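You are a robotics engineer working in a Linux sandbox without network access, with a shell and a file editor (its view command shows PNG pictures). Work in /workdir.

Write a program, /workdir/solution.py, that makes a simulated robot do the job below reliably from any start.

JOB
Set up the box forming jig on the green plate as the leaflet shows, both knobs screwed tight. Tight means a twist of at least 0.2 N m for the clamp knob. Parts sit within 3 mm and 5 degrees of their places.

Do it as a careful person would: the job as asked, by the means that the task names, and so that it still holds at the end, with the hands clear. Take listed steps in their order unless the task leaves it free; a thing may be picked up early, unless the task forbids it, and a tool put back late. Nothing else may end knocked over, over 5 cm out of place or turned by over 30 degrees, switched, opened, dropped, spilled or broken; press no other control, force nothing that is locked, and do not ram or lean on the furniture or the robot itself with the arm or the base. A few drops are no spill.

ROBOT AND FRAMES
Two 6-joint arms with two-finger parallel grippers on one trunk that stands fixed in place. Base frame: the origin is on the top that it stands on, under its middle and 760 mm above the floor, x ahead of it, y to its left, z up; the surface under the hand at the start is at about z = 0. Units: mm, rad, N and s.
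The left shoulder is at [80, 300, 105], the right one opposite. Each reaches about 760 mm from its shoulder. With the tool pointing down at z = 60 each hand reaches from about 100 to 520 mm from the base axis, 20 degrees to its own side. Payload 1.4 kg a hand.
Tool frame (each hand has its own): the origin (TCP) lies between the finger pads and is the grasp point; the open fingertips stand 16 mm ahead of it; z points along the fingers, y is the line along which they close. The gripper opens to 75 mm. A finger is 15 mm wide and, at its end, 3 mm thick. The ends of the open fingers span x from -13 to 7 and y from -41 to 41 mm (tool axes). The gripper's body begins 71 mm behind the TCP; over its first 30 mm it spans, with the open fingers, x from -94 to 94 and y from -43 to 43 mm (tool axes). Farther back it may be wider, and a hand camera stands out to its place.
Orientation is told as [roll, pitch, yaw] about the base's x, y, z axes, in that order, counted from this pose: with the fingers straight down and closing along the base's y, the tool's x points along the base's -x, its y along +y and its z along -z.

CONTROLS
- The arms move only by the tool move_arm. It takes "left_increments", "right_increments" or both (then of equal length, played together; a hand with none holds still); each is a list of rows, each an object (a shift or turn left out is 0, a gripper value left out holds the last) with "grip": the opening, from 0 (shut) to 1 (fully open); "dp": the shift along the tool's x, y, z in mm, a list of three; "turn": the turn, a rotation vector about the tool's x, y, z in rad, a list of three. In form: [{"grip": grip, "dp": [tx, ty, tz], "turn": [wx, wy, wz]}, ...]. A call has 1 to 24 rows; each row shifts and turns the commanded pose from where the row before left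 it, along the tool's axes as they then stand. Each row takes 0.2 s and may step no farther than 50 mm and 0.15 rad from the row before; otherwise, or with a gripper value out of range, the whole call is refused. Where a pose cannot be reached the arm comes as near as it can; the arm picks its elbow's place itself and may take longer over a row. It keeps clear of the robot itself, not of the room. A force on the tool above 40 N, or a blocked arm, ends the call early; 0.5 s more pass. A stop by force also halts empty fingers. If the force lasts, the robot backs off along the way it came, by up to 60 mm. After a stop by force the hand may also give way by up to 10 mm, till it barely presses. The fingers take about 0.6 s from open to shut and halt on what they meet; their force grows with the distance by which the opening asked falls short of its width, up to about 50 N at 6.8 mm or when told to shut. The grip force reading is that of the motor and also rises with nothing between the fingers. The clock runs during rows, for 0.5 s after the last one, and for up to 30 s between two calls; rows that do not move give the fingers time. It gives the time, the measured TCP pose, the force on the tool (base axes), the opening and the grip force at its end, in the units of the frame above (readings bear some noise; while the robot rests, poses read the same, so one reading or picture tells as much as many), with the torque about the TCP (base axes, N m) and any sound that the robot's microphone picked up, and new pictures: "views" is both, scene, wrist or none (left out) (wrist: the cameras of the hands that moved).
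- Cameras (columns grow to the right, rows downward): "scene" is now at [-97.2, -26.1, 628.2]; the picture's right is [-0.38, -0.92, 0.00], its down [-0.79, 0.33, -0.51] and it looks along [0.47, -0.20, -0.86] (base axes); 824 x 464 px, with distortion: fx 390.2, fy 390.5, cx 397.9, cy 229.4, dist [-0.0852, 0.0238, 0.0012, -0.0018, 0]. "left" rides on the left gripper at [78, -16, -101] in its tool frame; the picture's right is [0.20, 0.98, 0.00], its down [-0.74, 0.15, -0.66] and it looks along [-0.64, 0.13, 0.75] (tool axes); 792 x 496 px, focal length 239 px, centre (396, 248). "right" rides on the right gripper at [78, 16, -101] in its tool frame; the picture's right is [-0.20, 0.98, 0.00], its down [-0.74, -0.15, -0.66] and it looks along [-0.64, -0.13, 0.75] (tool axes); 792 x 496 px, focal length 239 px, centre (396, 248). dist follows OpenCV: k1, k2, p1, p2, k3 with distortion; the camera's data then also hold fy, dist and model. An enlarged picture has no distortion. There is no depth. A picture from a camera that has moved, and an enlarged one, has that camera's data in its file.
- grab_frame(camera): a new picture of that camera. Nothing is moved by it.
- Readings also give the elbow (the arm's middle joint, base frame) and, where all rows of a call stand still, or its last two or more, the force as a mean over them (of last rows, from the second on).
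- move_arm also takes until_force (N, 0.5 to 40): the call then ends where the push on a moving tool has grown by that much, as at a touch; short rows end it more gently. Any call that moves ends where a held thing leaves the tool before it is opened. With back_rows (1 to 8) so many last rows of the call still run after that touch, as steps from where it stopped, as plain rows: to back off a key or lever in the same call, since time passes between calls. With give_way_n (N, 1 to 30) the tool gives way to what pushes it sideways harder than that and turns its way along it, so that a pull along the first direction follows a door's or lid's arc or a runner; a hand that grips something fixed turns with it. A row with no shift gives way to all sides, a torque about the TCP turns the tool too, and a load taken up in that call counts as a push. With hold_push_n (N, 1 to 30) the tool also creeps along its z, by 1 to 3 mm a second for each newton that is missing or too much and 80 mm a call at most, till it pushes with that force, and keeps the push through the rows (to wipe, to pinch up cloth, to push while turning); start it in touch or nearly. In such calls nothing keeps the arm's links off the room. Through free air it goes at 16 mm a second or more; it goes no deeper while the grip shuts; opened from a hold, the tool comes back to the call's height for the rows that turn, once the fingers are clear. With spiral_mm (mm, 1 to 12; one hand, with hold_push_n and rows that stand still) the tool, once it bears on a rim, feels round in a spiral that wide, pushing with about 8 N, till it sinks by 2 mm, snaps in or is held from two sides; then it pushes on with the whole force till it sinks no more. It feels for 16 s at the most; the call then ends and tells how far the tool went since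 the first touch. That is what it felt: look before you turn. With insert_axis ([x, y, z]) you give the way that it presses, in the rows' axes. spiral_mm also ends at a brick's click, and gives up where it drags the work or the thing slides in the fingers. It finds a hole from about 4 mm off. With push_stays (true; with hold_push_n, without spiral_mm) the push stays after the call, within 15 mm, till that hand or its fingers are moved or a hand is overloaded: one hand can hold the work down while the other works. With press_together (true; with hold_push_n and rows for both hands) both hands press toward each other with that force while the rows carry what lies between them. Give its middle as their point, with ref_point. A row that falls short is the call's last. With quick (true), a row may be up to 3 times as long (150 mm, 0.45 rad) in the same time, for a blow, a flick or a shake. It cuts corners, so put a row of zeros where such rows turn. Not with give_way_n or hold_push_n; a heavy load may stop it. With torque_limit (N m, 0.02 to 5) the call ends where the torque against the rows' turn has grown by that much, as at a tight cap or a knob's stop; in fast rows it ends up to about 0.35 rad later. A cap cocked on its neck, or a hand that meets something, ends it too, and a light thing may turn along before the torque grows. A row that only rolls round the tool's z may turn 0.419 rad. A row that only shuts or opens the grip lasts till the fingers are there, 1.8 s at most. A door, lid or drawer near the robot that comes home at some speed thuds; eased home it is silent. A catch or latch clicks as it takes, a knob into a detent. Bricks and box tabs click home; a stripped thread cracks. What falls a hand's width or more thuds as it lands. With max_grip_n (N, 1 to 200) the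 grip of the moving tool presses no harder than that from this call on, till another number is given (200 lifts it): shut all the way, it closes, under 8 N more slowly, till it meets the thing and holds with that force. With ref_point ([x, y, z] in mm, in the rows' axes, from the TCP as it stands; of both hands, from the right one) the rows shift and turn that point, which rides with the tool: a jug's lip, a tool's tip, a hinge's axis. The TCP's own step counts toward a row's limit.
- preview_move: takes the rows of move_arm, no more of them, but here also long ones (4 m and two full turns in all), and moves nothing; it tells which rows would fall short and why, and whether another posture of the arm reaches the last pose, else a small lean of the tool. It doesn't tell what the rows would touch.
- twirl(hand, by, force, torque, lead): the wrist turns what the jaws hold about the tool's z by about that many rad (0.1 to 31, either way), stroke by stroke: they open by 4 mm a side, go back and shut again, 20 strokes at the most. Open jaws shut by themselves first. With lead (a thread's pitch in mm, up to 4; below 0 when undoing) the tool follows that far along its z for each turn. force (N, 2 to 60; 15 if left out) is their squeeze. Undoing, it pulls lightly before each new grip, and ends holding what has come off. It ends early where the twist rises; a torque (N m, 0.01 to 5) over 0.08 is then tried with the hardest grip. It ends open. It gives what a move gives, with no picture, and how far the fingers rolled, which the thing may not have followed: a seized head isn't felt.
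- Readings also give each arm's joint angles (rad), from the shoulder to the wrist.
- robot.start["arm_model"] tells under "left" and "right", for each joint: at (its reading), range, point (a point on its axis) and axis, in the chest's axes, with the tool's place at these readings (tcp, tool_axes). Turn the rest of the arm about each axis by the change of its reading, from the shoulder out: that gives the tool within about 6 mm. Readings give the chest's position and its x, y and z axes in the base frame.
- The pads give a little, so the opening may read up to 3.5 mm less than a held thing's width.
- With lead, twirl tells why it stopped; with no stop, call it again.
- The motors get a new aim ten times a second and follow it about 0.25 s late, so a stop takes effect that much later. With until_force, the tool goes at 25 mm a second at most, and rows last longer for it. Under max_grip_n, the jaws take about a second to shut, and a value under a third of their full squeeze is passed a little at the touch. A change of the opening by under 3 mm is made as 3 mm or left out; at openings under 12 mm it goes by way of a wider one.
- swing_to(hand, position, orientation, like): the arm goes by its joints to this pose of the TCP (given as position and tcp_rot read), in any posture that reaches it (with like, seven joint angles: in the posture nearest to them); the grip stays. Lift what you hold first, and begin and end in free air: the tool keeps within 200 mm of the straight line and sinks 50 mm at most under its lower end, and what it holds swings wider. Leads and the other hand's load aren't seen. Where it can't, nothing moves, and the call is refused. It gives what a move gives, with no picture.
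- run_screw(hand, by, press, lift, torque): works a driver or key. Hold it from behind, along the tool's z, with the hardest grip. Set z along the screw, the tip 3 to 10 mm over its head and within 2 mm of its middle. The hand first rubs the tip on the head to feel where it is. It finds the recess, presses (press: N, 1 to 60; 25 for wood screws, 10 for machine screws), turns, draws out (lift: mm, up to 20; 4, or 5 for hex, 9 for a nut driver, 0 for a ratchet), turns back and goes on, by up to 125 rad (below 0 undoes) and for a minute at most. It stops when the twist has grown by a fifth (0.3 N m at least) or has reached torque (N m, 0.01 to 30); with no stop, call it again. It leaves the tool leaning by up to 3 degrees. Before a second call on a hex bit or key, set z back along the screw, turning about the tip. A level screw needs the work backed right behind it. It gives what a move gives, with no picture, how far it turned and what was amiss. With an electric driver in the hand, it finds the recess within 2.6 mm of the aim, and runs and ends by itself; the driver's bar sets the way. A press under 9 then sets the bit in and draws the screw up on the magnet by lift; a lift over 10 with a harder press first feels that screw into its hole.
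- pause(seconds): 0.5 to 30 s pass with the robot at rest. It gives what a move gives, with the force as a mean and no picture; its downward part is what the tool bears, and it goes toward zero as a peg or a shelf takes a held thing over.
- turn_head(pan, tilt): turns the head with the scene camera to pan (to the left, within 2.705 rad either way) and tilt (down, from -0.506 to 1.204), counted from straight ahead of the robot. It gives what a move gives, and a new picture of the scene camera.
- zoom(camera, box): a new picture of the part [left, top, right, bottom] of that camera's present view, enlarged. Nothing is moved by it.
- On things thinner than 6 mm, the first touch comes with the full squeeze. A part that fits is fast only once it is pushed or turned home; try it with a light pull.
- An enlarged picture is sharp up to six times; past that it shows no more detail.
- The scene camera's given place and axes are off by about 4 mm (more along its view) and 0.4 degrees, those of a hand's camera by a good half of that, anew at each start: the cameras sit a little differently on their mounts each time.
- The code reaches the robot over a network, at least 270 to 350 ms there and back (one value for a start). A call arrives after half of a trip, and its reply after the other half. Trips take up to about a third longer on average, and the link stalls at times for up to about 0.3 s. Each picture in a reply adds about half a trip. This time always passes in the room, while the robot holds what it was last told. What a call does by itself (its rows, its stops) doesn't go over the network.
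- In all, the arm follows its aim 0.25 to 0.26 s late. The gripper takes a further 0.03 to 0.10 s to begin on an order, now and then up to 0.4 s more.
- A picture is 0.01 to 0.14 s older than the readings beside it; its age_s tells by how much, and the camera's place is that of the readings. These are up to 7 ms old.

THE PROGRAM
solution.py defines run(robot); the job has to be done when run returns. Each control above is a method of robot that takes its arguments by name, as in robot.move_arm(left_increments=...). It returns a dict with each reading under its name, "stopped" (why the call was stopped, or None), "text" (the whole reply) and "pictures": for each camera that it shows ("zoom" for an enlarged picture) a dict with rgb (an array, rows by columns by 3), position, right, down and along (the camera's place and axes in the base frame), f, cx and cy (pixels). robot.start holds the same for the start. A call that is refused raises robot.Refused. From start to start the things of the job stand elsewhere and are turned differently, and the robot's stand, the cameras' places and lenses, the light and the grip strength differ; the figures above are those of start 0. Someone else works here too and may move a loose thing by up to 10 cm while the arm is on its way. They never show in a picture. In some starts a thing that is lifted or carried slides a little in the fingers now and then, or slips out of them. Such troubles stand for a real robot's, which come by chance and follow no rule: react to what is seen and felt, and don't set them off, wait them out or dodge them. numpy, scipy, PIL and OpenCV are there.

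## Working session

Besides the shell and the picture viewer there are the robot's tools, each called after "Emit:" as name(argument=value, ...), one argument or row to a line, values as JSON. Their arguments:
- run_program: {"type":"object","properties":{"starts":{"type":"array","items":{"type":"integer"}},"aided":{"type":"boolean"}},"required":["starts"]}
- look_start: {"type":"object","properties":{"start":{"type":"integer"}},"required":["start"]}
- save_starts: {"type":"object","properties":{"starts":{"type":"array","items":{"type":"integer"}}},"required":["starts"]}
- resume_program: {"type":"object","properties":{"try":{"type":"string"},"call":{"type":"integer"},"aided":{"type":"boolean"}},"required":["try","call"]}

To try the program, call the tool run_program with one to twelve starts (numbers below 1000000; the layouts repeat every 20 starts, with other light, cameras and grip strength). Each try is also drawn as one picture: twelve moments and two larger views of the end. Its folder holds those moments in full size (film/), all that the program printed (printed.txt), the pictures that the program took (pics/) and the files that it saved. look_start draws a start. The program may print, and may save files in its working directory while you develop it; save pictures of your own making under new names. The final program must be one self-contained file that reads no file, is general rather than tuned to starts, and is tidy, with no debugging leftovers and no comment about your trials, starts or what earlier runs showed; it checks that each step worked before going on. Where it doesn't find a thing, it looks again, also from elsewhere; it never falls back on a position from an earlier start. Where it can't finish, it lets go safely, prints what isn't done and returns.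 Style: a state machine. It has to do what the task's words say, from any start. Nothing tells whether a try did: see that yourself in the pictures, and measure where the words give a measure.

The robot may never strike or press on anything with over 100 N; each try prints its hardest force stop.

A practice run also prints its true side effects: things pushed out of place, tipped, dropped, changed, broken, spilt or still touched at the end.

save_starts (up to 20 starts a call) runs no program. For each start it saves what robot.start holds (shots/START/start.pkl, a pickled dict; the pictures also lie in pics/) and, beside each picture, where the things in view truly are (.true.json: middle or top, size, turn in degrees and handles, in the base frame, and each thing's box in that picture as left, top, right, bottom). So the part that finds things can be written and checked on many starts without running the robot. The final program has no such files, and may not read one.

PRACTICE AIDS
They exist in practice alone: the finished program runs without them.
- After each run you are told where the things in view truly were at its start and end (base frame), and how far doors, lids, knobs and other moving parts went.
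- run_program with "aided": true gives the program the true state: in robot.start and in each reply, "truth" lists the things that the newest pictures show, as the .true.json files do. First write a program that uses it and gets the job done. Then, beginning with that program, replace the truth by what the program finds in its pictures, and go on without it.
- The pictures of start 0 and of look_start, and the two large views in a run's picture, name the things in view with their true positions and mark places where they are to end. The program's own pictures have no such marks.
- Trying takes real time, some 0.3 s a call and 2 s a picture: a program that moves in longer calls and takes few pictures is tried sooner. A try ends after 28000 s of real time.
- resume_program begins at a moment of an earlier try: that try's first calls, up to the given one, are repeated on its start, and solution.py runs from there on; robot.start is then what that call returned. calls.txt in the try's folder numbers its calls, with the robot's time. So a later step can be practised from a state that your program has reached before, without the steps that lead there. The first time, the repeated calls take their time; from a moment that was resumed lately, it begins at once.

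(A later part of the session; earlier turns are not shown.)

Emit:
run_program(
  starts=[115,135,98,118,80,83,90,93],
)

```text
start 115: the program ran to its end; ended at 1590 s after 755 calls; force stops 1, the hardest at 41 N; side effects: none; picture: runs/023_start115/film.png
truly, at the start (base frame, mm): jig plate middle [290.0, -155.0, 19.0], turned -90.0 degrees; corner block middle [202.0, 129.0, 23.0], turned 38.0 degrees; corner block middle [220.0, 49.0, 23.0], turned -90.0 degrees; corner block middle [280.0, 107.0, 23.0], turned -6.0 degrees; corner block middle [286.0, 49.0, 23.0], turned -90.0 degrees; side fence middle [344.0, 85.0, 20.0], turned -90.0 degrees; side fence middle [397.0, 85.0, 20.0], turned -90.0 degrees; former block middle [306.0, -396.0, 33.0], turned -91.0 degrees; creasing stick middle [213.0, -447.0, 59.0], turned -90.0 degrees; front wall middle [392.0, 258.0, 20.0], turned to 13.0 degrees (shut 90.0, open 0.0); front wall middle [372.0, 312.0, 14.0], turned to -0.0 degrees (shut 90.0, open 0.0); box blank middle [442.0, 318.0, 16.0], turned -130.0 degrees; far front hook tab middle [405.0, 250.0, 12.0], turned to -0.0 degrees (shut 90.0, open 0.0); near lid corner tab middle [387.0, 260.0, 4.0], turned to 0.0 degrees (shut 90.0, open 0.0); near lid corner tab middle [393.0, 249.0, 3.0], turned to 0.0 degrees (shut 90.0, open 0.0); near front hook tab middle [314.0, 328.0, 30.0], turned to 36.0 degrees (shut 90.0, open 0.0)
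truly, at the end (base frame, mm): jig plate middle [290.0, -155.0, 19.0], turned -90.0 degrees; corner block middle [238.0, -68.0, 23.0], turned 90.0 degrees; corner block middle [342.0, -241.0, 23.0], turned -90.0 degrees; corner block middle [238.0, -242.0, 23.0], turned -178.0 degrees; corner block middle [342.0, -68.0, 23.0], turned 0.0 degrees; side fence middle [360.0, -155.0, 20.0], turned -90.0 degrees; side fence middle [218.0, -155.0, 20.0], turned -90.0 degrees; former block middle [290.0, -156.0, 33.0], turned -90.0 degrees; creasing stick middle [290.0, -278.0, 59.0], turned -27.0 degrees; clamp knob middle [361.0, -155.0, 42.0], turned -39.0 degrees; clamp knob middle [219.0, -155.0, 42.0], turned -52.0 degrees; yellow t-shirt middle [78.0, 594.0, 32.0], its own corners (two of the hem, then the upper outer ends) [[-1.0, 589.0, 1.0], [71.0, 599.0, 1.0], [127.0, 496.0, 1.0], [23.0, 671.0, 1.0]], the middle of its top edge [161.0, 572.0, 5.0], 20% lying open; far lid corner tab middle [251.0, 425.0, 1.0], turned to 0.0 degrees (shut 90.0, open 0.0); far lid corner tab middle [280.0, 441.0, 5.0], turned to 0.0 degrees (shut 90.0, open 0.0); far lid corner tab middle [269.0, 431.0, 4.0], turned to 0.0 degrees (shut 90.0, open 0.0); near end wall middle [321.0, 469.0, 14.0], turned to -0.0 degrees (shut 90.0, open 0.0)
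truly, parts that move: front wall turns from 90 (shut) to 0 (open) degrees: 13 at the start, 13 to 13 on the way, 13 at the end; front wall turns from 90 (shut) to 0 (open) degrees: -0 at the start, -0 to -0 on the way, -0 at the end; far front hook tab turns from 90 (shut) to 0 (open) degrees: -0 at the start, -0 to 20 on the way, 20 at the end; near lid corner tab turns from 90 (shut) to 0 (open) degrees: 0 at the start, 0 to 0 on the way, 0 at the end; near lid corner tab turns from 90 (shut) to 0 (open) degrees: 0 at the start, 0 to 0 on the way, 0 at the end; near front hook tab turns from 90 (shut) to 0 (open) degrees: 36 at the start, -0 to 36 on the way, -0 at the end; near lid side flap turns from 90 (shut) to 0 (open) degrees: 88.7 at the start, 13 to 88.7 on the way, 88.7 at the end; far lid side flap turns from 90 (shut) to 0 (open) degrees: 88.7 at the start, -0 to 88.7 on the way, 88.7 at the end
Setback in state approach: the knob is not where it was
Setback in state grip: stopped in row 1 (right hand): the force on the tool passed its limit at 41 N (the readings are from after the stop); the commanded pose is now the measured one
Setback in state approach: the knob is not where it was
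Setback in state approach: the knob is not where it was
The jig is set up.

start 135: the program ran to its end; ended at 1248 s after 613 calls; force stops 0; side effects: none; picture: runs/023_start135/film.png
truly, at the start (base frame, mm): jig plate middle [290.0, -155.0, 19.0], turned -90.0 degrees; corner block middle [202.0, 129.0, 23.0], turned 38.0 degrees; corner block middle [220.0, 49.0, 23.0], turned -90.0 degrees; corner block middle [280.0, 107.0, 23.0], turned -6.0 degrees; corner block middle [286.0, 49.0, 23.0], turned -90.0 degrees; side fence middle [344.0, 85.0, 20.0], turned -90.0 degrees; side fence middle [397.0, 85.0, 20.0], turned -90.0 degrees; former block middle [306.0, -396.0, 33.0], turned -91.0 degrees; creasing stick middle [213.0, -447.0, 59.0], turned -90.0 degrees; front wall middle [392.0, 258.0, 20.0], turned to 13.0 degrees (shut 90.0, open 0.0); front wall middle [372.0, 312.0, 14.0], turned to -0.0 degrees (shut 90.0, open 0.0); box blank middle [442.0, 318.0, 16.0], turned -130.0 degrees; far front hook tab middle [405.0, 250.0, 12.0], turned to -0.0 degrees (shut 90.0, open 0.0); near lid corner tab middle [387.0, 260.0, 4.0], turned to 0.0 degrees (shut 90.0, open 0.0); near lid corner tab middle [393.0, 249.0, 3.0], turned to 0.0 degrees (shut 90.0, open 0.0); near front hook tab middle [314.0, 328.0, 30.0], turned to 36.0 degrees (shut 90.0, open 0.0)
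truly, at the end (base frame, mm): jig plate middle [290.0, -155.0, 19.0], turned -90.0 degrees; corner block middle [342.0, -68.0, 23.0], turned 0.0 degrees; corner block middle [342.0, -241.0, 23.0], turned -90.0 degrees; corner block middle [239.0, -69.0, 23.0], turned 90.0 degrees; corner block middle [239.0, -242.0, 23.0], turned -180.0 degrees; side fence middle [361.0, -154.0, 20.0], turned -90.0 degrees; side fence middle [218.0, -155.0, 20.0], turned -90.0 degrees; former block middle [290.0, -155.0, 33.0], turned -90.0 degrees; creasing stick middle [290.0, -279.0, 59.0], turned -139.0 degrees; clamp knob middle [361.0, -155.0, 42.0], turned -6.0 degrees; clamp knob middle [219.0, -155.0, 42.0], turned -52.0 degrees; yellow t-shirt middle [78.0, 594.0, 32.0], its own corners (two of the hem, then the upper outer ends) [[-1.0, 589.0, 1.0], [71.0, 599.0, 1.0], [127.0, 496.0, 1.0], [23.0, 671.0, 1.0]], the middle of its top edge [161.0, 572.0, 5.0], 20% lying open; far lid corner tab middle [251.0, 425.0, 1.0], turned to 0.0 degrees (shut 90.0, open 0.0); far lid corner tab middle [280.0, 441.0, 5.0], turned to 0.0 degrees (shut 90.0, open 0.0); far lid corner tab middle [269.0, 431.0, 4.0], turned to 0.0 degrees (shut 90.0, open 0.0); mobile phone middle [361.0, -528.0, 5.0], turned -93.0 degrees
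truly, parts that move: front wall turns from 90 (shut) to 0 (open) degrees: 13 at the start, 13 to 13 on the way, 13 at the end; front wall turns from 90 (shut) to 0 (open) degrees: -0 at the start, -0 to -0 on the way, -0 at the end; far front hook tab turns from 90 (shut) to 0 (open) degrees: -0 at the start, -0 to 20 on the way, 20 at the end; near lid corner tab turns from 90 (shut) to 0 (open) degrees: 0 at the start, 0 to 0 on the way, 0 at the end; near lid corner tab turns from 90 (shut) to 0 (open) degrees: 0 at the start, 0 to 0 on the way, 0 at the end; near front hook tab turns from 90 (shut) to 0 (open) degrees: 36 at the start, -0 to 36 on the way, 36 at the end; near lid side flap turns from 90 (shut) to 0 (open) degrees: 88.7 at the start, 88.7 to 88.7 on the way, 88.7 at the end; far lid side flap turns from 90 (shut) to 0 (open) degrees: 88.7 at the start, -0 to 88.7 on the way, 88.7 at the end
Setback in state approach: the block is not where it was
Setback in state grip: the jaws have missed the knob
The jig is set up.

start 98: the program ran to its end; ended at 1067 s after 544 calls; force stops 0; side effects: none; picture: runs/023_start98/film.png
truly, at the start (base frame, mm): jig plate middle [290.0, -155.0, 19.0], turned -90.0 degrees; corner block middle [192.0, 137.0, 23.0], turned 24.0 degrees; corner block middle [197.0, 33.0, 23.0], turned 51.0 degrees; corner block middle [277.0, 151.0, 23.0], turned 117.0 degrees; corner block middle [286.0, 49.0, 23.0], turned -90.0 degrees; side fence middle [344.0, 85.0, 20.0], turned -90.0 degrees; side fence middle [397.0, 85.0, 20.0], turned -90.0 degrees; former block middle [413.0, -448.0, 34.0], turned -28.0 degrees; creasing stick middle [213.0, -447.0, 59.0], turned -90.0 degrees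; clamp knob middle [213.0, -341.0, 19.0], turned -90.0 degrees; front wall middle [392.0, 258.0, 20.0], turned to 13.0 degrees (shut 90.0, open 0.0); front wall middle [372.0, 312.0, 14.0], turned to -0.0 degrees (shut 90.0, open 0.0); box blank middle [442.0, 318.0, 16.0], turned -130.0 degrees; far front hook tab middle [405.0, 250.0, 12.0], turned to -0.0 degrees (shut 90.0, open 0.0); near lid corner tab middle [387.0, 260.0, 4.0], turned to 0.0 degrees (shut 90.0, open 0.0); near lid corner tab middle [393.0, 249.0, 3.0], turned to 0.0 degrees (shut 90.0, open 0.0)
truly, at the end (base frame, mm): jig plate middle [290.0, -155.0, 19.0], turned -90.0 degrees; corner block middle [238.0, -69.0, 23.0], turned 90.0 degrees; corner block middle [342.0, -242.0, 23.0], turned -90.0 degrees; corner block middle [343.0, -68.0, 23.0], turned 0.0 degrees; corner block middle [238.0, -242.0, 23.0], turned 180.0 degrees; side fence middle [362.0, -154.0, 20.0], turned -90.0 degrees; side fence middle [219.0, -156.0, 20.0], turned -90.0 degrees; former block middle [290.0, -156.0, 33.0], turned 90.0 degrees; creasing stick middle [290.0, -278.0, 59.0], turned -36.0 degrees; clamp knob middle [219.0, -155.0, 42.0], turned -38.0 degrees; clamp knob middle [361.0, -155.0, 42.0], turned 67.0 degrees; yellow t-shirt middle [78.0, 594.0, 32.0], its own corners (two of the hem, then the upper outer ends) [[-1.0, 589.0, 1.0], [71.0, 599.0, 1.0], [127.0, 496.0, 1.0], [23.0, 671.0, 1.0]], the middle of its top edge [161.0, 572.0, 5.0], 20% lying open; far lid corner tab middle [251.0, 425.0, 1.0], turned to 0.0 degrees (shut 90.0, open 0.0); far lid corner tab middle [280.0, 441.0, 5.0], turned to 0.0 degrees (shut 90.0, open 0.0); far lid corner tab middle [269.0, 431.0, 4.0], turned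 to 0.0 degrees (shut 90.0, open 0.0); near end wall middle [321.0, 469.0, 14.0], turned to -0.0 degrees (shut 90.0, open 0.0)
truly, parts that move: front wall turns from 90 (shut) to 0 (open) degrees: 13 at the start, 13 to 13 on the way, 13 at the end; front wall turns from 90 (shut) to 0 (open) degrees: -0 at the start, -0 to -0 on the way, -0 at the end; far front hook tab turns from 90 (shut) to 0 (open) degrees: -0 at the start, -0 to 20 on the way, 20 at the end; near lid corner tab turns from 90 (shut) to 0 (open) degrees: 0 at the start, 0 to 0 on the way, 0 at the end; near lid corner tab turns from 90 (shut) to 0 (open) degrees: 0 at the start, 0 to 0 on the way, 0 at the end; far lid side flap turns from 90 (shut) to 0 (open) degrees: 88.7 at the start, 88.7 to 88.7 on the way, 88.7 at the end; far lid corner tab turns from 90 (shut) to 0 (open) degrees: 0 at the start, 0 to 0 on the way, 0 at the end; near end wall turns from 90 (shut) to 0 (open) degrees: -0 at the start, -0 to -0 on the way, -0 at the end
The jig is set up.

start 118: the program ran to its end; ended at 1054 s after 512 calls; force stops 0; side effects: none; picture: runs/023_start118/film.png
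truly, at the start (base frame, mm): jig plate middle [290.0, -155.0, 19.0], turned -90.0 degrees; corner block middle [192.0, 137.0, 23.0], turned 24.0 degrees; corner block middle [197.0, 33.0, 23.0], turned 51.0 degrees; corner block middle [277.0, 151.0, 23.0], turned 117.0 degrees; corner block middle [286.0, 49.0, 23.0], turned -90.0 degrees; side fence middle [344.0, 85.0, 20.0], turned -90.0 degrees; side fence middle [397.0, 85.0, 20.0], turned -90.0 degrees; former block middle [413.0, -448.0, 34.0], turned -28.0 degrees; creasing stick middle [213.0, -447.0, 59.0], turned -90.0 degrees; clamp knob middle [213.0, -341.0, 19.0], turned -90.0 degrees; front wall middle [392.0, 258.0, 20.0], turned to 13.0 degrees (shut 90.0, open 0.0); front wall middle [372.0, 312.0, 14.0], turned to -0.0 degrees (shut 90.0, open 0.0); box blank middle [442.0, 318.0, 16.0], turned -130.0 degrees; near lid corner tab middle [393.0, 249.0, 3.0], turned to 0.0 degrees (shut 90.0, open 0.0); near front hook tab middle [314.0, 328.0, 30.0], turned to 36.0 degrees (shut 90.0, open 0.0); near lid corner tab middle [384.0, 245.0, 2.0], turned to 0.0 degrees (shut 90.0, open 0.0)
truly, at the end (base frame, mm): jig plate middle [290.0, -155.0, 19.0], turned -90.0 degrees; corner block middle [238.0, -68.0, 23.0], turned 90.0 degrees; corner block middle [342.0, -241.0, 23.0], turned -90.0 degrees; corner block middle [343.0, -68.0, 23.0], turned 0.0 degrees; corner block middle [237.0, -241.0, 23.0], turned 180.0 degrees; side fence middle [219.0, -154.0, 20.0], turned -90.0 degrees; side fence middle [362.0, -155.0, 20.0], turned -90.0 degrees; former block middle [292.0, -154.0, 33.0], turned 90.0 degrees; creasing stick middle [290.0, -278.0, 59.0], turned -116.0 degrees; clamp knob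 middle [219.0, -155.0, 42.0], turned -40.0 degrees; clamp knob middle [361.0, -155.0, 42.0], turned 87.0 degrees; yellow t-shirt middle [78.0, 594.0, 32.0], its own corners (two of the hem, then the upper outer ends) [[-1.0, 589.0, 1.0], [71.0, 599.0, 1.0], [127.0, 496.0, 1.0], [23.0, 671.0, 1.0]], the middle of its top edge [161.0, 572.0, 5.0], 20% lying open; charging plug middle [158.0, -537.0, 4.0], turned -154.0 degrees; far lid corner tab middle [251.0, 425.0, 1.0], turned to 0.0 degrees (shut 90.0, open 0.0); far lid corner tab middle [280.0, 441.0, 5.0], turned to 0.0 degrees (shut 90.0, open 0.0); far lid corner tab middle [269.0, 431.0, 4.0], turned to 0.0 degrees (shut 90.0, open 0.0)
truly, parts that move: front wall turns from 90 (shut) to 0 (open) degrees: 13 at the start, 13 to 13 on the way, 13 at the end; front wall turns from 90 (shut) to 0 (open) degrees: -0 at the start, -0 to -0 on the way, -0 at the end; near lid corner tab turns from 90 (shut) to 0 (open) degrees: 0 at the start, 0 to 0 on the way, 0 at the end; near front hook tab turns from 90 (shut) to 0 (open) degrees: 36 at the start, -0 to 36 on the way, 18 at the end; near lid corner tab turns from 90 (shut) to 0 (open) degrees: 0 at the start, 0 to 0 on the way, 0 at the end; far lid side flap turns from 90 (shut) to 0 (open) degrees: 88.7 at the start, 88.7 to 88.7 on the way, 88.7 at the end; box lid turns from 0 (shut) to 150 (open) degrees: 2.5 at the start, 2.5 to 2.5 on the way, 2.5 at the end; far lid corner tab turns from 90 (shut) to 0 (open) degrees: 0 at the start, 0 to 0 on the way, 0 at the end
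The jig is set up.

start 80: the program ran to its end; ended at 933 s after 505 calls; force stops 0; side effects: none; picture: runs/023_start80/film.png
truly, at the start (base frame, mm): jig plate middle [242.0, -34.0, 19.0], turned 162.0 degrees; corner block middle [220.0, 221.0, 23.0], turned -90.0 degrees; corner block middle [220.0, 149.0, 23.0], turned -90.0 degrees; corner block middle [286.0, 221.0, 23.0], turned 0.0 degrees; corner block middle [286.0, 149.0, 23.0], turned -90.0 degrees; side fence middle [344.0, 185.0, 20.0], turned -90.0 degrees; side fence middle [397.0, 185.0, 20.0], turned -90.0 degrees; former block middle [379.0, -310.0, 34.0], turned 83.0 degrees; creasing stick middle [213.0, -347.0, 59.0], turned -90.0 degrees; clamp knob middle [213.0, -241.0, 19.0], turned -90.0 degrees; clamp knob middle [261.0, -307.0, 19.0], turned 19.0 degrees; front wall middle [392.0, 358.0, 20.0], turned to 13.0 degrees (shut 90.0, open 0.0); far front hook tab middle [405.0, 350.0, 12.0], turned to -0.0 degrees (shut 90.0, open 0.0); far front hook tab middle [476.0, 292.0, 26.0], turned to 20.0 degrees (shut 90.0, open 0.0); near lid corner tab middle [393.0, 349.0, 3.0], turned to 0.0 degrees (shut 90.0, open 0.0); near lid corner tab middle [384.0, 345.0, 2.0], turned to 0.0 degrees (shut 90.0, open 0.0)
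truly, at the end (base frame, mm): jig plate middle [242.0, -34.0, 19.0], turned 162.0 degrees; corner block middle [340.0, -12.0, 23.0], turned -18.0 degrees; corner block middle [309.0, -111.0, 23.0], turned -109.0 degrees; corner block middle [176.0, 42.0, 23.0], turned 71.0 degrees; corner block middle [142.0, -56.0, 23.0], turned 161.0 degrees; side fence middle [263.0, 33.0, 20.0], turned -19.0 degrees; side fence middle [220.0, -102.0, 20.0], turned -19.0 degrees; former block middle [243.0, -34.0, 33.0], turned -18.0 degrees; creasing stick middle [125.0, 5.0, 59.0], turned -30.0 degrees; clamp knob middle [219.0, -101.0, 42.0], turned -41.0 degrees; clamp knob middle [264.0, 33.0, 42.0], turned 71.0 degrees; far lid corner tab middle [251.0, 525.0, 1.0], turned to 0.0 degrees (shut 90.0, open 0.0); far lid corner tab middle [269.0, 531.0, 4.0], turned to 0.0 degrees (shut 90.0, open 0.0); near front hook tab middle [266.0, 516.0, 13.0], turned to -0.0 degrees (shut 90.0, open 0.0); far lid corner tab middle [280.0, 541.0, 5.0], turned to 0.0 degrees (shut 90.0, open 0.0); charging plug middle [158.0, -437.0, 4.0], turned -154.0 degrees
truly, parts that move: front wall turns from 90 (shut) to 0 (open) degrees: 13 at the start, 13 to 13 on the way, 13 at the end; far front hook tab turns from 90 (shut) to 0 (open) degrees: -0 at the start, -0 to -0 on the way, -0 at the end; far front hook tab turns from 90 (shut) to 0 (open) degrees: 20 at the start, 20 to 20 on the way, 20 at the end; near lid corner tab turns from 90 (shut) to 0 (open) degrees: 0 at the start, 0 to 0 on the way, 0 at the end; near lid corner tab turns from 90 (shut) to 0 (open) degrees: 0 at the start, 0 to 0 on the way, 0 at the end; far lid side flap turns from 90 (shut) to 0 (open) degrees: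 88.7 at the start, 88.7 to 88.7 on the way, 88.7 at the end; near lid side flap turns from 90 (shut) to 0 (open) degrees: 88.7 at the start, 88.7 to 88.7 on the way, 88.7 at the end; far lid side flap turns from 90 (shut) to 0 (open) degrees: 88.7 at the start, 88.7 to 88.7 on the way, 88.7 at the end
The jig is set up.

start 83: the program ran to its end; ended at 938 s after 483 calls; force stops 0; side effects: none; picture: runs/023_start83/film.png
truly, at the start (base frame, mm): jig plate middle [261.0, -58.0, 19.0], turned -176.0 degrees; corner block middle [201.0, 228.0, 23.0], turned -88.0 degrees; corner block middle [189.0, 151.0, 23.0], turned 126.0 degrees; corner block middle [286.0, 221.0, 23.0], turned 0.0 degrees; corner block middle [286.0, 149.0, 23.0], turned -90.0 degrees; side fence middle [344.0, 185.0, 20.0], turned -90.0 degrees; side fence middle [397.0, 185.0, 20.0], turned -90.0 degrees; former block middle [333.0, -353.0, 34.0], turned -79.0 degrees; creasing stick middle [212.0, -350.0, 59.0], turned -87.0 degrees; clamp knob middle [236.0, -229.0, 19.0], turned -143.0 degrees; clamp knob middle [384.0, -225.0, 19.0], turned -163.0 degrees; front wall middle [392.0, 358.0, 20.0], turned to 13.0 degrees (shut 90.0, open 0.0); far front hook tab middle [476.0, 292.0, 26.0], turned to 20.0 degrees (shut 90.0, open 0.0); near lid corner tab middle [393.0, 349.0, 3.0], turned to 0.0 degrees (shut 90.0, open 0.0); near lid corner tab middle [384.0, 345.0, 2.0], turned to 0.0 degrees (shut 90.0, open 0.0); near lid corner tab middle [350.0, 342.0, 1.0], turned to 0.0 degrees (shut 90.0, open 0.0)
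truly, at the end (base frame, mm): jig plate middle [261.0, -58.0, 19.0], turned -176.0 degrees; corner block middle [177.0, -116.0, 23.0], turned -176.0 degrees; corner block middle [171.0, -12.0, 23.0], turned 94.0 degrees; corner block middle [344.0, -1.0, 23.0], turned 4.0 degrees; corner block middle [350.0, -103.0, 23.0], turned -86.0 degrees; side fence middle [256.0, 12.0, 20.0], turned 4.0 degrees; side fence middle [266.0, -129.0, 20.0], turned 4.0 degrees; former block middle [261.0, -57.0, 33.0], turned 4.0 degrees; creasing stick middle [138.0, -66.0, 59.0], turned 45.0 degrees; clamp knob middle [266.0, -129.0, 42.0], turned 117.0 degrees; clamp knob middle [256.0, 13.0, 42.0], turned -60.0 degrees; yellow t-shirt middle [78.0, 694.0, 32.0], its own corners (two of the hem, then the upper outer ends) [[-1.0, 689.0, 1.0], [71.0, 699.0, 1.0], [127.0, 596.0, 1.0], [23.0, 771.0, 1.0]], the middle of its top edge [161.0, 672.0, 5.0], 20% lying open; far lid corner tab middle [251.0, 525.0, 1.0], turned to 0.0 degrees (shut 90.0, open 0.0); far lid corner tab middle [269.0, 531.0, 4.0], turned to 0.0 degrees (shut 90.0, open 0.0); near front hook tab middle [266.0, 516.0, 13.0], turned to -0.0 degrees (shut 90.0, open 0.0); far lid corner tab middle [280.0, 541.0, 5.0], turned to 0.0 degrees (shut 90.0, open 0.0)
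truly, parts that move: front wall turns from 90 (shut) to 0 (open) degrees: 13 at the start, 13 to 13 on the way, 13 at the end; far front hook tab turns from 90 (shut) to 0 (open) degrees: 20 at the start, 20 to 20 on the way, 20 at the end; near lid corner tab turns from 90 (shut) to 0 (open) degrees: 0 at the start, 0 to 0 on the way, 0 at the end; near lid corner tab turns from 90 (shut) to 0 (open) degrees: 0 at the start, 0 to 0 on the way, 0 at the end; near lid corner tab turns from 90 (shut) to 0 (open) degrees: 0 at the start, 0 to 0 on the way, 0 at the end; far lid side flap turns from 90 (shut) to 0 (open) degrees: 88.7 at the start, 88.7 to 88.7 on the way, 88.7 at the end; near lid side flap turns from 90 (shut) to 0 (open) degrees: 88.7 at the start, 88.7 to 88.7 on the way, 88.7 at the end; far lid corner tab turns from 90 (shut) to 0 (open) degrees: 0 at the start, 0 to 0 on the way, 0 at the end
The jig is set up.

start 90: the program ran to its end; ended at 984 s after 492 calls; force stops 0; side effects: none; picture: runs/023_start90/film.png
truly, at the start (base frame, mm): jig plate middle [245.0, -131.0, 19.0], turned 12.0 degrees; corner block middle [223.0, 105.0, 23.0], turned -4.0 degrees; corner block middle [187.0, 28.0, 22.0], turned 90.0 degrees; corner block middle [286.0, 121.0, 23.0], turned 0.0 degrees; corner block middle [286.0, 49.0, 23.0], turned -90.0 degrees; side fence middle [344.0, 85.0, 20.0], turned -90.0 degrees; side fence middle [397.0, 85.0, 20.0], turned -90.0 degrees; former block middle [422.0, -379.0, 33.0], turned -8.0 degrees; creasing stick middle [213.0, -447.0, 59.0], turned -90.0 degrees; clamp knob middle [213.0, -341.0, 19.0], turned -90.0 degrees; front wall middle [392.0, 258.0, 20.0], turned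 to 13.0 degrees (shut 90.0, open 0.0); front wall middle [372.0, 312.0, 14.0], turned to -0.0 degrees (shut 90.0, open 0.0); box blank middle [442.0, 318.0, 16.0], turned -130.0 degrees; far front hook tab middle [405.0, 250.0, 12.0], turned to -0.0 degrees (shut 90.0, open 0.0); near lid corner tab middle [387.0, 260.0, 4.0], turned to 0.0 degrees (shut 90.0, open 0.0); near front hook tab middle [314.0, 328.0, 30.0], turned to 36.0 degrees (shut 90.0, open 0.0)
truly, at the end (base frame, mm): jig plate middle [245.0, -131.0, 19.0], turned 12.0 degrees; corner block middle [170.0, -199.0, 23.0], turned -168.0 degrees; corner block middle [149.0, -97.0, 23.0], turned 101.0 degrees; corner block middle [321.0, -63.0, 23.0], turned 12.0 degrees; corner block middle [341.0, -164.0, 23.0], turned -79.0 degrees; side fence middle [231.0, -62.0, 20.0], turned -169.0 degrees; side fence middle [260.0, -200.0, 20.0], turned -168.0 degrees; former block middle [245.0, -130.0, 33.0], turned 12.0 degrees; creasing stick middle [366.0, -105.0, 59.0], turned -34.0 degrees; clamp knob middle [259.0, -200.0, 42.0], turned -163.0 degrees; clamp knob middle [231.0, -61.0, 42.0], turned -163.0 degrees; yellow t-shirt middle [78.0, 594.0, 32.0], its own corners (two of the hem, then the upper outer ends) [[-1.0, 589.0, 1.0], [71.0, 599.0, 1.0], [127.0, 496.0, 1.0], [23.0, 671.0, 1.0]], the middle of its top edge [161.0, 572.0, 5.0], 20% lying open; charging plug middle [158.0, -537.0, 4.0], turned -154.0 degrees; far lid corner tab middle [251.0, 425.0, 1.0], turned to 0.0 degrees (shut 90.0, open 0.0); far lid corner tab middle [280.0, 441.0, 5.0], turned to 0.0 degrees (shut 90.0, open 0.0); far lid corner tab middle [269.0, 431.0, 4.0], turned to 0.0 degrees (shut 90.0, open 0.0)
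truly, parts that move: front wall turns from 90 (shut) to 0 (open) degrees: 13 at the start, 13 to 13 on the way, 13 at the end; front wall turns from 90 (shut) to 0 (open) degrees: -0 at the start, -0 to -0 on the way, -0 at the end; far front hook tab turns from 90 (shut) to 0 (open) degrees: -0 at the start, -0 to 20 on the way, 20 at the end; near lid corner tab turns from 90 (shut) to 0 (open) degrees: 0 at the start, 0 to 0 on the way, 0 at the end; near front hook tab turns from 90 (shut) to 0 (open) degrees: 36 at the start, -0 to 36 on the way, -0 at the end; far lid side flap turns from 90 (shut) to 0 (open) degrees: 88.7 at the start, 88.7 to 88.7 on the way, 88.7 at the end; near end wall turns from 90 (shut) to 0 (open) degrees: -0 at the start, -0 to -0 on the way, -0 at the end; far lid corner tab turns from 90 (shut) to 0 (open) degrees: -0 at the start, -0 to -0 on the way, 0 at the end
The jig is set up.

start 93: the program ran to its end; ended at 921 s after 475 calls; force stops 0; side effects: none; picture: runs/023_start93/film.png
truly, at the start (base frame, mm): jig plate middle [237.0, -143.0, 19.0], turned 1.0 degrees; corner block middle [191.0, 150.0, 24.0], turned 169.0 degrees; corner block middle [185.0, 54.0, 22.0], turned 61.0 degrees; corner block middle [286.0, 121.0, 23.0], turned 0.0 degrees; corner block middle [286.0, 49.0, 23.0], turned -90.0 degrees; side fence middle [344.0, 85.0, 20.0], turned -90.0 degrees; side fence middle [397.0, 85.0, 20.0], turned -90.0 degrees; former block middle [361.0, -414.0, 34.0], turned 59.0 degrees; creasing stick middle [213.0, -447.0, 59.0], turned -90.0 degrees; clamp knob middle [213.0, -341.0, 19.0], turned -90.0 degrees; front wall middle [392.0, 258.0, 20.0], turned to 13.0 degrees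 (shut 90.0, open 0.0); front wall middle [372.0, 312.0, 14.0], turned to -0.0 degrees (shut 90.0, open 0.0); box blank middle [442.0, 318.0, 16.0], turned -130.0 degrees; far front hook tab middle [405.0, 250.0, 12.0], turned to -0.0 degrees (shut 90.0, open 0.0); near lid corner tab middle [387.0, 260.0, 4.0], turned to 0.0 degrees (shut 90.0, open 0.0); near lid corner tab middle [393.0, 249.0, 3.0], turned to 0.0 degrees (shut 90.0, open 0.0)
truly, at the end (base frame, mm): jig plate middle [237.0, -143.0, 19.0], turned 2.0 degrees; corner block middle [152.0, -197.0, 23.0], turned -179.0 degrees; corner block middle [323.0, -88.0, 23.0], turned 2.0 degrees; corner block middle [148.0, -92.0, 23.0], turned 92.0 degrees; corner block middle [326.0, -192.0, 23.0], turned -89.0 degrees; side fence middle [240.0, -214.0, 20.0], turned -179.0 degrees; side fence middle [234.0, -72.0, 20.0], turned 2.0 degrees; former block middle [239.0, -142.0, 33.0], turned 2.0 degrees; creasing stick middle [361.0, -139.0, 59.0], turned -19.0 degrees; clamp knob middle [239.0, -214.0, 42.0], turned -150.0 degrees; clamp knob middle [235.0, -72.0, 42.0], turned -138.0 degrees; yellow t-shirt middle [78.0, 594.0, 32.0], its own corners (two of the hem, then the upper outer ends) [[-1.0, 589.0, 1.0], [71.0, 599.0, 1.0], [127.0, 496.0, 1.0], [23.0, 671.0, 1.0]], the middle of its top edge [161.0, 572.0, 5.0], 20% lying open; far lid corner tab middle [251.0, 425.0, 1.0], turned to 0.0 degrees (shut 90.0, open 0.0); far lid corner tab middle [280.0, 441.0, 5.0], turned to 0.0 degrees (shut 90.0, open 0.0); far lid corner tab middle [269.0, 431.0, 4.0], turned to 0.0 degrees (shut 90.0, open 0.0); near end wall middle [321.0, 469.0, 14.0], turned to -0.0 degrees (shut 90.0, open 0.0)
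truly, parts that move: front wall turns from 90 (shut) to 0 (open) degrees: 13 at the start, 13 to 13 on the way, 13 at the end; front wall turns from 90 (shut) to 0 (open) degrees: -0 at the start, -0 to -0 on the way, -0 at the end; far front hook tab turns from 90 (shut) to 0 (open) degrees: -0 at the start, -0 to 20 on the way, 20 at the end; near lid corner tab turns from 90 (shut) to 0 (open) degrees: 0 at the start, 0 to 0 on the way, 0 at the end; near lid corner tab turns from 90 (shut) to 0 (open) degrees: 0 at the start, 0 to 0 on the way, 0 at the end; far lid side flap turns from 90 (shut) to 0 (open) degrees: 88.7 at the start, 0 to 88.7 on the way, 88.7 at the end; far lid corner tab turns from 90 (shut) to 0 (open) degrees: 0 at the start, 0 to 0 on the way, 0 at the end; far lid corner tab turns from 90 (shut) to 0 (open) degrees: 0 at the start, 0 to 0 on the way, 0 at the end
The jig is set up.
```

```bash
cd /workdir; ls; cat build.sh; cat dev/sum.sh; dev/sum.sh 023 | cut -c1-220 | head -120
```

```text
build.sh
dev
log.txt
out
pics
runs
shots
solution.py
src
src_v018
src_v021
src_v023
start0
#!/bin/bash
# build.sh [run call [experiment]]   |   build.sh final
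cd /workdir
if [ "$1" = final ]; then cat src/[a-z]_*.py > solution.py; exit; fi
{ cat src/[a-z]_*.py dev/dev.py
  if [ -n "$2" ]; then echo "RESUME = ('$1', $2)"; else echo "RESUME = None"; fi
  if [ -n "$3" ]; then echo "EXPERIMENT = True"; cat dev/$3.py; else echo "EXPERIMENT = False"; fi
} > solution.py
#!/bin/bash
# sum.sh PREFIX : one line per run and its setbacks
for d in /workdir/runs/$1*; do
 echo "$(basename $d): retries $(grep -c ' retry' $d/log.txt) stages $(grep -c '^==.*STAGE' $d/log.txt) meet $(grep -c 'out of reach' $d/log.txt) twists $(grep twists $d/log.txt | sed -E 's/.* ([-0-9]+)\. ?\].*/\1/' | tr '\n' ' ') $(tail -1 $d/log.txt)"
 awk '/^== /{k=$2} /^#/{n=$1} /^!! /{print "     " n, k, $0}' $d/log.txt | grep -v "is set up" | sed 's/!! Setback in state//' | cut -c1-130
done
023_start115: retries 4 stages 6 meet 0 twists 42 46  end t=1589 calls 755
     #361 knob  approach: the knob is not where it was
     #421 knob  grip: stopped in row 1 (right hand): the force on the tool passed its limit at 41 N (the readings are from after t
     #439 knob  approach: the knob is not where it was
     #494 knob  approach: the knob is not where it was
023_start118: retries 0 stages 2 meet 0 twists 40 46  end t=1052 calls 512
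023_start135: retries 0 stages 3 meet 0 twists 42 42  end t=1246 calls 613
     #56 block  approach: the block is not where it was
     #321 knob  grip: the jaws have missed the knob
023_start80: retries 1 stages 0 meet 0 twists 40 49  end t=931 calls 505
023_start83: retries 0 stages 0 meet 0 twists 42 44  end t=936 calls 483
023_start90: retries 1 stages 0 meet 0 twists 49 50  end t=982 calls 492
023_start93: retries 0 stages 0 meet 0 twists 43 48  end t=920 calls 475
023_start98: retries 1 stages 1 meet 0 twists 40 43  end t=1065 calls 544
```

```bash
cd /workdir; wc -l src/*; cat src/i_job*.py
```

```text
   118 src/a_geom.py
   293 src/b_shapes.py
   330 src/c_fit.py
   117 src/d_arm.py
   173 src/e_motion.py
   191 src/f_find.py
   142 src/g_plan.py
   303 src/h_bench.py
   363 src/i_job.py
  2030 total


# ---------------------------------------------------------------- the job

class Job:
    """The state machine. Each state is a method that does one step, checks it and names the next state."""
    SETBACKS, TWIST, PITCH = 40, 0.36, 1.0

    def __init__(self, robot):
        self.robot = robot
        self.arms = [Arm(robot, hand) for hand in HANDS]
        self.bench = Bench(robot, self.arms)
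        self.state, self.plan, self.mapping = 'survey', None, np.eye(4)
        self.setbacks, self.head_view, self.searches, self.doubts, self.calibrated = 0, 0, 0, 0, False

    def step(self):
        try:
            self.state = getattr(self, self.state)()
        except Exception as trouble:
            print('Setback in state %s: %s' % (self.state, trouble))
            self.setbacks += 1
            self.shun()
            if self.setbacks < self.SETBACKS:
                self.state = 'recover'
            else:
                self.state = 'finish' if self.setbacks == self.SETBACKS else None

    def shun(self):
        """Makes the hand's pose at which a step failed dearer, so that the next plan differs."""
        plan = self.plan
        if self.state in ('approach', 'grip') and plan:
            plan.arm.shunned.append(plan.part.pose @ plan.grasp)
        elif self.state in ('carry', 'aim', 'retry', 'insert', 'thread') and plan.arm.load:
            plan.arm.shunned.append(plan.target @ plan.grasp)

    def run(self):
        while self.state:
            self.step()
        undone = [slot.kind for slot in self.bench.slots if not slot.done]
        print('Not done: %s.' % ', '.join(undone) if undone else 'The jig is set up.')

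    def make_way(self, arm=None):
        for other in self.arms:
            if other is not arm:
                other.park(self.bench.terrain())

    def look(self, arm, focus=None):
        view = self.bench.look(arm, focus)
        self.mapping = view.mapping
        return view

    def goal(self, height):
        """The hand's pose that holds its load this high above the target."""
        plan = self.plan
        return self.mapping @ pose(None, plan.aside + UP * height) @ plan.target @ inverse(plan.arm.load.pose)

    def height(self):
        return self.plan.arm.pose[2, 3] - self.goal(0)[2, 3]

    def survey(self):
        self.make_way()
        self.head_view += 1
        self.bench.survey(self.head_view - 1)
        self.head_view = 0
        return 'choose' if self.calibrated else 'calibrate'

    def calibrate(self):
        """Each hand's camera sees the plate from two sides, which shows the errors of that arm."""
        for arm in self.arms:
            self.make_way(arm)
            way = self.bench.plate.pose[:2, 3] - arm.chain.foot[:2]
            place, good = arm.chain.foot[:2] + min(length(way), 390) * unit(way), 0
            for turn in (0, -0.8, 0.4, -0.4):
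                arm.travel(hand_down(*place, 95, math.atan2(way[1], way[0]) + turn * arm.outward), self.bench.terrain())
                good += self.look(arm).shows(self.bench.plate)
                if good == 2:
                    break
            else:
                raise Setback('the %s hand does not see the plate' % arm.name)
        self.calibrated = True
        return 'choose'

    def plan_for(self, part):
        """The next transfer of this part; where no slot is within easy reach, it may lead to a stage."""
        bench = self.bench
        others = Terrain([body for body in bench.loose if body is not part], floor=0)
        places = [(bench.plate.pose @ slot.frame, slot) for slot in bench.empty(part.kind)]
        places = [place for place in places if others.gap(place[0], part.shape.points(), 3) > -3]
        source, terrain = bench.terrain(part, part), bench.terrain(part)
        plan = first_transfer(part, places, self.arms, source, terrain) if places else None
        if not plan or plan.cost > 8:
            places += [(frame, None) for frame in bench.stages(part, terrain)]
            plan = first_transfer(part, places, self.arms, source, terrain) if places else None
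        return plan if plan and plan.cost < np.inf else None

    def choose(self):
        open_slots = [slot for slot in self.bench.slots if not slot.done]
        if not open_slots:
            return 'inspect'
        kind = open_slots[0].kind
        if any(slot.part for slot in open_slots if slot.kind == kind):
            return 'tighten'
        parts = [part for part in self.bench.loose if part.kind == kind]
        plans = [plan for plan in map(self.plan_for, parts) if plan]
        if not plans:
            return 'search'
        self.plan = min(plans, key=lambda plan: plan.cost)
        return 'approach'

    def search(self):
        """Looks for a missing part from the head's other poses, then with the hands' cameras."""
        bench = self.bench
        kind = next(slot.kind for slot in bench.slots if not slot.done)
        bench.loose = [part for part in bench.loose if part.kind != kind]
        self.searches += 1
        if self.searches > 6:
            return 'finish'
        self.make_way()
        for number in (1, 2):
            finder = bench.scene(number)
            bench.spot(finder, bench.ghosts)
            if any(self.plan_for(part) for part in bench.loose if part.kind == kind):
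                return 'choose'
        bench.loose = [part for part in bench.loose if part.kind != kind]
        for arm, radius, bearing in itertools.product(self.arms, (330, 200), (-55, -10, 35)):
            bearing = (bearing + 11 * (self.searches % 3 - 1)) * DEG * arm.outward
            tool = flat(*arm.chain.foot, bearing) @ hand_down(radius, 0, 135)
            if arm.slack(tool) > arm.SLACK and bench.terrain().gap(tool, hand_points(arm.width), 12) > 6:
                self.make_way(arm)
                arm.travel(tool, bench.terrain())
                bench.spot_in(self.look(arm))
                if any(self.plan_for(part) for part in bench.loose if part.kind == kind):
                    return 'choose'
        bench.ghosts = []
        return 'survey'

    def approach(self):
        """Goes over the part and looks whether it still lies as planned."""
        bench, part = self.bench, self.plan.part
        for _ in range(4):
            arm = self.plan.arm
            self.make_way(arm)
            arm.grip(self.plan.width + PLAY)
            arm.travel(raised(self.plan.hover(part.pose), 5), bench.terrain())
            view = self.look(arm, part)
            if not view.confirms(part):
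                found = bench.find_again(view, part)
                self.doubts += 1
                if not found or self.doubts % 3 == 0:
                    bench.ghosts.append(part.pose[:3, 3])
                    raise Setback('the %s is not where it was' % part.kind)
                return 'choose'
            part.trusted = True
            for other in [other for other in bench.loose if view.misses(other)]:
                if not bench.find_again(view, other):
                    bench.loose.append(other)
            for slot in bench.slots:
                if not slot.part and slot.holds(bench.plate, part):
                    bench.loose.remove(part)
                    slot.take(bench.plate, part)
                    return 'choose'
            part.loosen(1.5, 1.5, 2, 3)
            width, self.plan = self.plan.width, self.plan_for(part)
            if not self.plan:
                raise Setback('the %s cannot be gripped' % part.kind)
            gap = difference(self.plan.hover(part.pose), arm.pose)
            near = length(gap[:2]) < 15 and length(gap[3:]) < 25 * DEG
            if near and self.plan.arm is arm and self.plan.width == width:
                return 'grip'
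        raise Setback('no grasp of the %s holds good' % part.kind)

    def grip(self):
        plan, arm, part = self.plan, self.plan.arm, self.plan.part
        arm.settle(raised(self.mapping @ plan.hover(part.pose), -8), 1.2)
        if not self.look(arm, part).shows(part):
            raise Setback('the %s is not where it was' % part.kind)
        tool = self.mapping @ part.pose @ plan.grasp
        along = unit(UP - tool[:3, 1] * tool[2, 1])
        arm.shift(pose(None, along * 24) @ tool)
        arm.settle(tool, 1.0)
        arm.grip(0)
        if abs(arm.width - plan.width) > 4.5:
            self.bench.ghosts.append(part.pose[:3, 3])
            raise Setback('the jaws have missed the %s' % part.kind)
        self.bench.vacate(part)
        offset = difference(inverse(arm.pose) @ tool, np.eye(4)) * [1, 0, 1, 0, 1, 0]
        arm.load, plan.source = Load(part, nudged(np.eye(4), offset) @ inverse(plan.grasp), arm.width), part.pose
        arm.shift(raised(arm.pose, LIFT))
        return 'carry'

    def carry(self):
        plan = self.plan
        plan.arm.travel(self.goal(plan.entry + 14), self.bench.terrain())
        return 'aim'

    def aim(self):
        """Lines the part up just above its place, by pictures that show both."""
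        plan, arm, entry = self.plan, self.plan.arm, self.plan.entry
        for _ in range(5):
            view = self.look(arm)
            if view.misses(*self.bench.jig()) and plan.slot:
                raise Setback('the plate is not where it was')
            if view.grasp.support()[0] < 0.4:
                raise Setback('the %s does not lie in the hand as it should' % plan.part.kind)
            gap = difference(self.goal(entry + 4), arm.pose)
            if length(gap[:2]) < 1.0 and abs(gap[2]) < 3 and length(gap[3:]) < 1.0 * DEG:
                break
            arm.settle(self.goal(entry + 4), 0.6)
        if length(gap[:2]) > 5 or length(gap[3:]) > 5 * DEG:
            return 'retry'
        return 'thread' if plan.slot and plan.slot.twist else 'insert'

    def retry(self):
        """Rises from a place that the part did not enter and aims again, from the second time on a little aside."""
        plan = self.plan
        plan.arm.nudge(10)
        plan.arm.settle(self.goal(plan.entry + 6), 2.0)
        plan.tries += 1
        plan.aside = circle(1.5 * (plan.tries > 1), 0, 4)[plan.tries % 4]
        if plan.tries > 5:
            raise Setback('the %s does not go in' % plan.part.kind)
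        return 'aim'

    def insert(self):
        plan, arm, entry = self.plan, self.plan.arm, self.plan.entry
        for level in np.linspace(entry - 9, -3, math.ceil((entry - 6) / 11) + 1):
            arm.shift(self.goal(level), 4.0)
            if self.height() > max(level + 5.5, 1.5):
                arm.shift(self.goal(level), 4.0)
            if self.height() > max(level + 6, 9 if plan.part.kind == 'stick' else 4) and plan.slot:
                return 'retry'
            if plan.slot and plan.part.kind == 'former' and 0 < level < 12:
                self.centre()
        return 'release'

    def centre(self):
        """The former has play in its pocket, so it is lined up once more just above the plate."""
        arm = self.plan.arm
        for _ in range(3):
            self.look(arm)
            if length(difference(self.goal(0), arm.pose)[:2]) < 0.7:
                return
            arm.settle(self.goal(6), 0.6)

    def thread(self):
        """Presses the knob on its stud, turns it and tries by a light pull whether the thread has caught."""
        plan, arm = self.plan, self.plan.arm
        arm.shift(self.goal(plan.slot.entry - 8), 4.0)
        arm.shift(swivelled(arm.pose, -plan.slot.twist))
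        pressed = self.height()
        arm.nudge(19)
        if self.height() > pressed + 2.5:
            arm.nudge(5)
            arm.shift(swivelled(arm.pose, plan.slot.twist))
            return 'retry'
        arm.nudge(-10)
        plan.outcome = swivelled(raised(plan.target, plan.slot.entry - 1), -plan.slot.twist)
        return 'release'

    def release(self):
        plan, arm, part, bench = self.plan, self.plan.arm, self.plan.part, self.bench
        part.pose = plan.outcome
        part.loosen(*((2, 3, 3, 3) if plan.slot else (4, 2, 3, 6)))
        bench.loose.append(part)
        arm.load = None
        arm.grip(arm.width + PLAY)
        arm.shift(raised(arm.pose, lift_for(part.shape, part.pose, arm.pose)))
        view = self.look(arm, part)
        if not view.shows(part):
            raise Setback('the %s is not where it was put' % part.kind)
        if plan.slot and plan.slot.holds(bench.plate, part):
            bench.loose.remove(part)
            plan.slot.take(bench.plate, part)
            bench.ghosts, self.searches, self.doubts = [], 0, 0
        elif plan.slot:
            raise Setback('the %s does not sit in its place' % part.kind)
        bench.check_jig(view)
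        return 'choose'

    def tighten(self):
        """Runs a knob down its thread stroke by stroke, and twists it tight."""
        bench = self.bench
        slot = next(slot for slot in bench.slots if slot.part and not slot.done)
        knob, seat, reach = slot.part, (bench.plate.pose @ slot.frame)[:3, 3], PINCHES['knob'][0][0][2] + 7.0
        arm, yaw, span = widest_stroke(self.arms, seat + UP * reach, bench.terrain(knob))
        self.make_way(arm)
        arm.grip(42)
        arm.travel(hand_down(*seat + UP * (reach + LIFT), yaw), bench.terrain())
        height, friction, stopped = knob.pose[2, 3] - seat[2], [0.05], False
        for stroke in range(30):
            if stroke % 4 == 0 or stopped:
                knob.pose = flat(*seat + UP * height, yaw_of(knob.pose))
                knob.loosen(0.5, 1.5, 0.5, 5)
                view = self.look(arm, knob)
                if view.misses(*bench.jig()) or view.misses(knob):
                    raise Setback('the knob is not on its stud')
                height = max(0, knob.pose[2, 3] - seat[2])
            start = self.mapping @ hand_down(*seat + UP * (reach + height), yaw)
            arm.settle(start, 1.2)
            arm.grip(0)
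            if abs(arm.width - 26) > 3:
                raise Setback('the jaws have missed the knob')
            if stopped and self.twist(arm, np.median(friction)):
                arm.grip(42)
                arm.shift(raised(arm.pose, LIFT))
                knob.pose = flat(*seat, yaw_of(knob.pose))
                slot.done = True
                return 'choose'
            sink = min(height, self.PITCH * span / (2 * math.pi))
            press = 4 if stroke < 2 and height > slot.entry / 2 else 0
            stopped = arm.shift(raised(swivelled(start, -span), -sink - press), torque_limit=0.25)
            if not stopped:
                friction.append(abs(arm.torque))
                height -= sink
            arm.grip(42)
            arm.shift(start)
        raise Setback('the knob does not get tight')

    def twist(self, arm, friction):
        """Turns on in small steps and tells whether the twist has grown enough beyond the joints' friction."""
        twists = []
        for _ in range(18):
            arm.play([{'turn': [0, 0, 0.06]}, {}, {}])
            twists.append(arm.torque - friction)
            if len(twists) > 1 and min(twists[-2:]) > self.TWIST:
                break
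        arm.play([{'turn': [0, 0, -0.12]}])
        return sorted(twists)[-2] > 0.27

    def recover(self):
        """Puts down what a hand still holds, opens the jaws, rises, and begins anew from a look at everything."""
        for arm in self.arms:
            if arm.load and self.plan.slot:
                self.plan.target, self.plan.outcome, self.plan.slot = self.plan.source, self.plan.source, None
                arm.shift(raised(arm.pose, 15))
                return 'carry'
            if not arm.parked:
                self.let_go(arm)
        return 'survey'

    def let_go(self, arm):
        if arm.load:
            drop = self.bench.terrain().gap(arm.pose, carry(arm.load.pose, arm.load.shape.points()), 2)
            arm.load = None
            arm.shift(raised(arm.pose, -drop), 8.0)
        arm.grip(min(arm.width + PLAY, arm.OPEN))
        arm.play(arm.rows([arm.upward(arm.pose, max(arm.pose[2, 3], min(arm.pose[2, 3] + 50, 135)))], 20.0))

    def inspect(self):
        """With the hands clear, looks whether every part still sits in its place."""
        self.make_way()
        self.bench.survey(0)
        return 'finish' if all(slot.done for slot in self.bench.slots) else 'choose'

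    def finish(self):
        for arm in self.arms:
            if not arm.parked:
                self.let_go(arm)
        self.make_way()


def run(robot):
    Job(robot).run()
```

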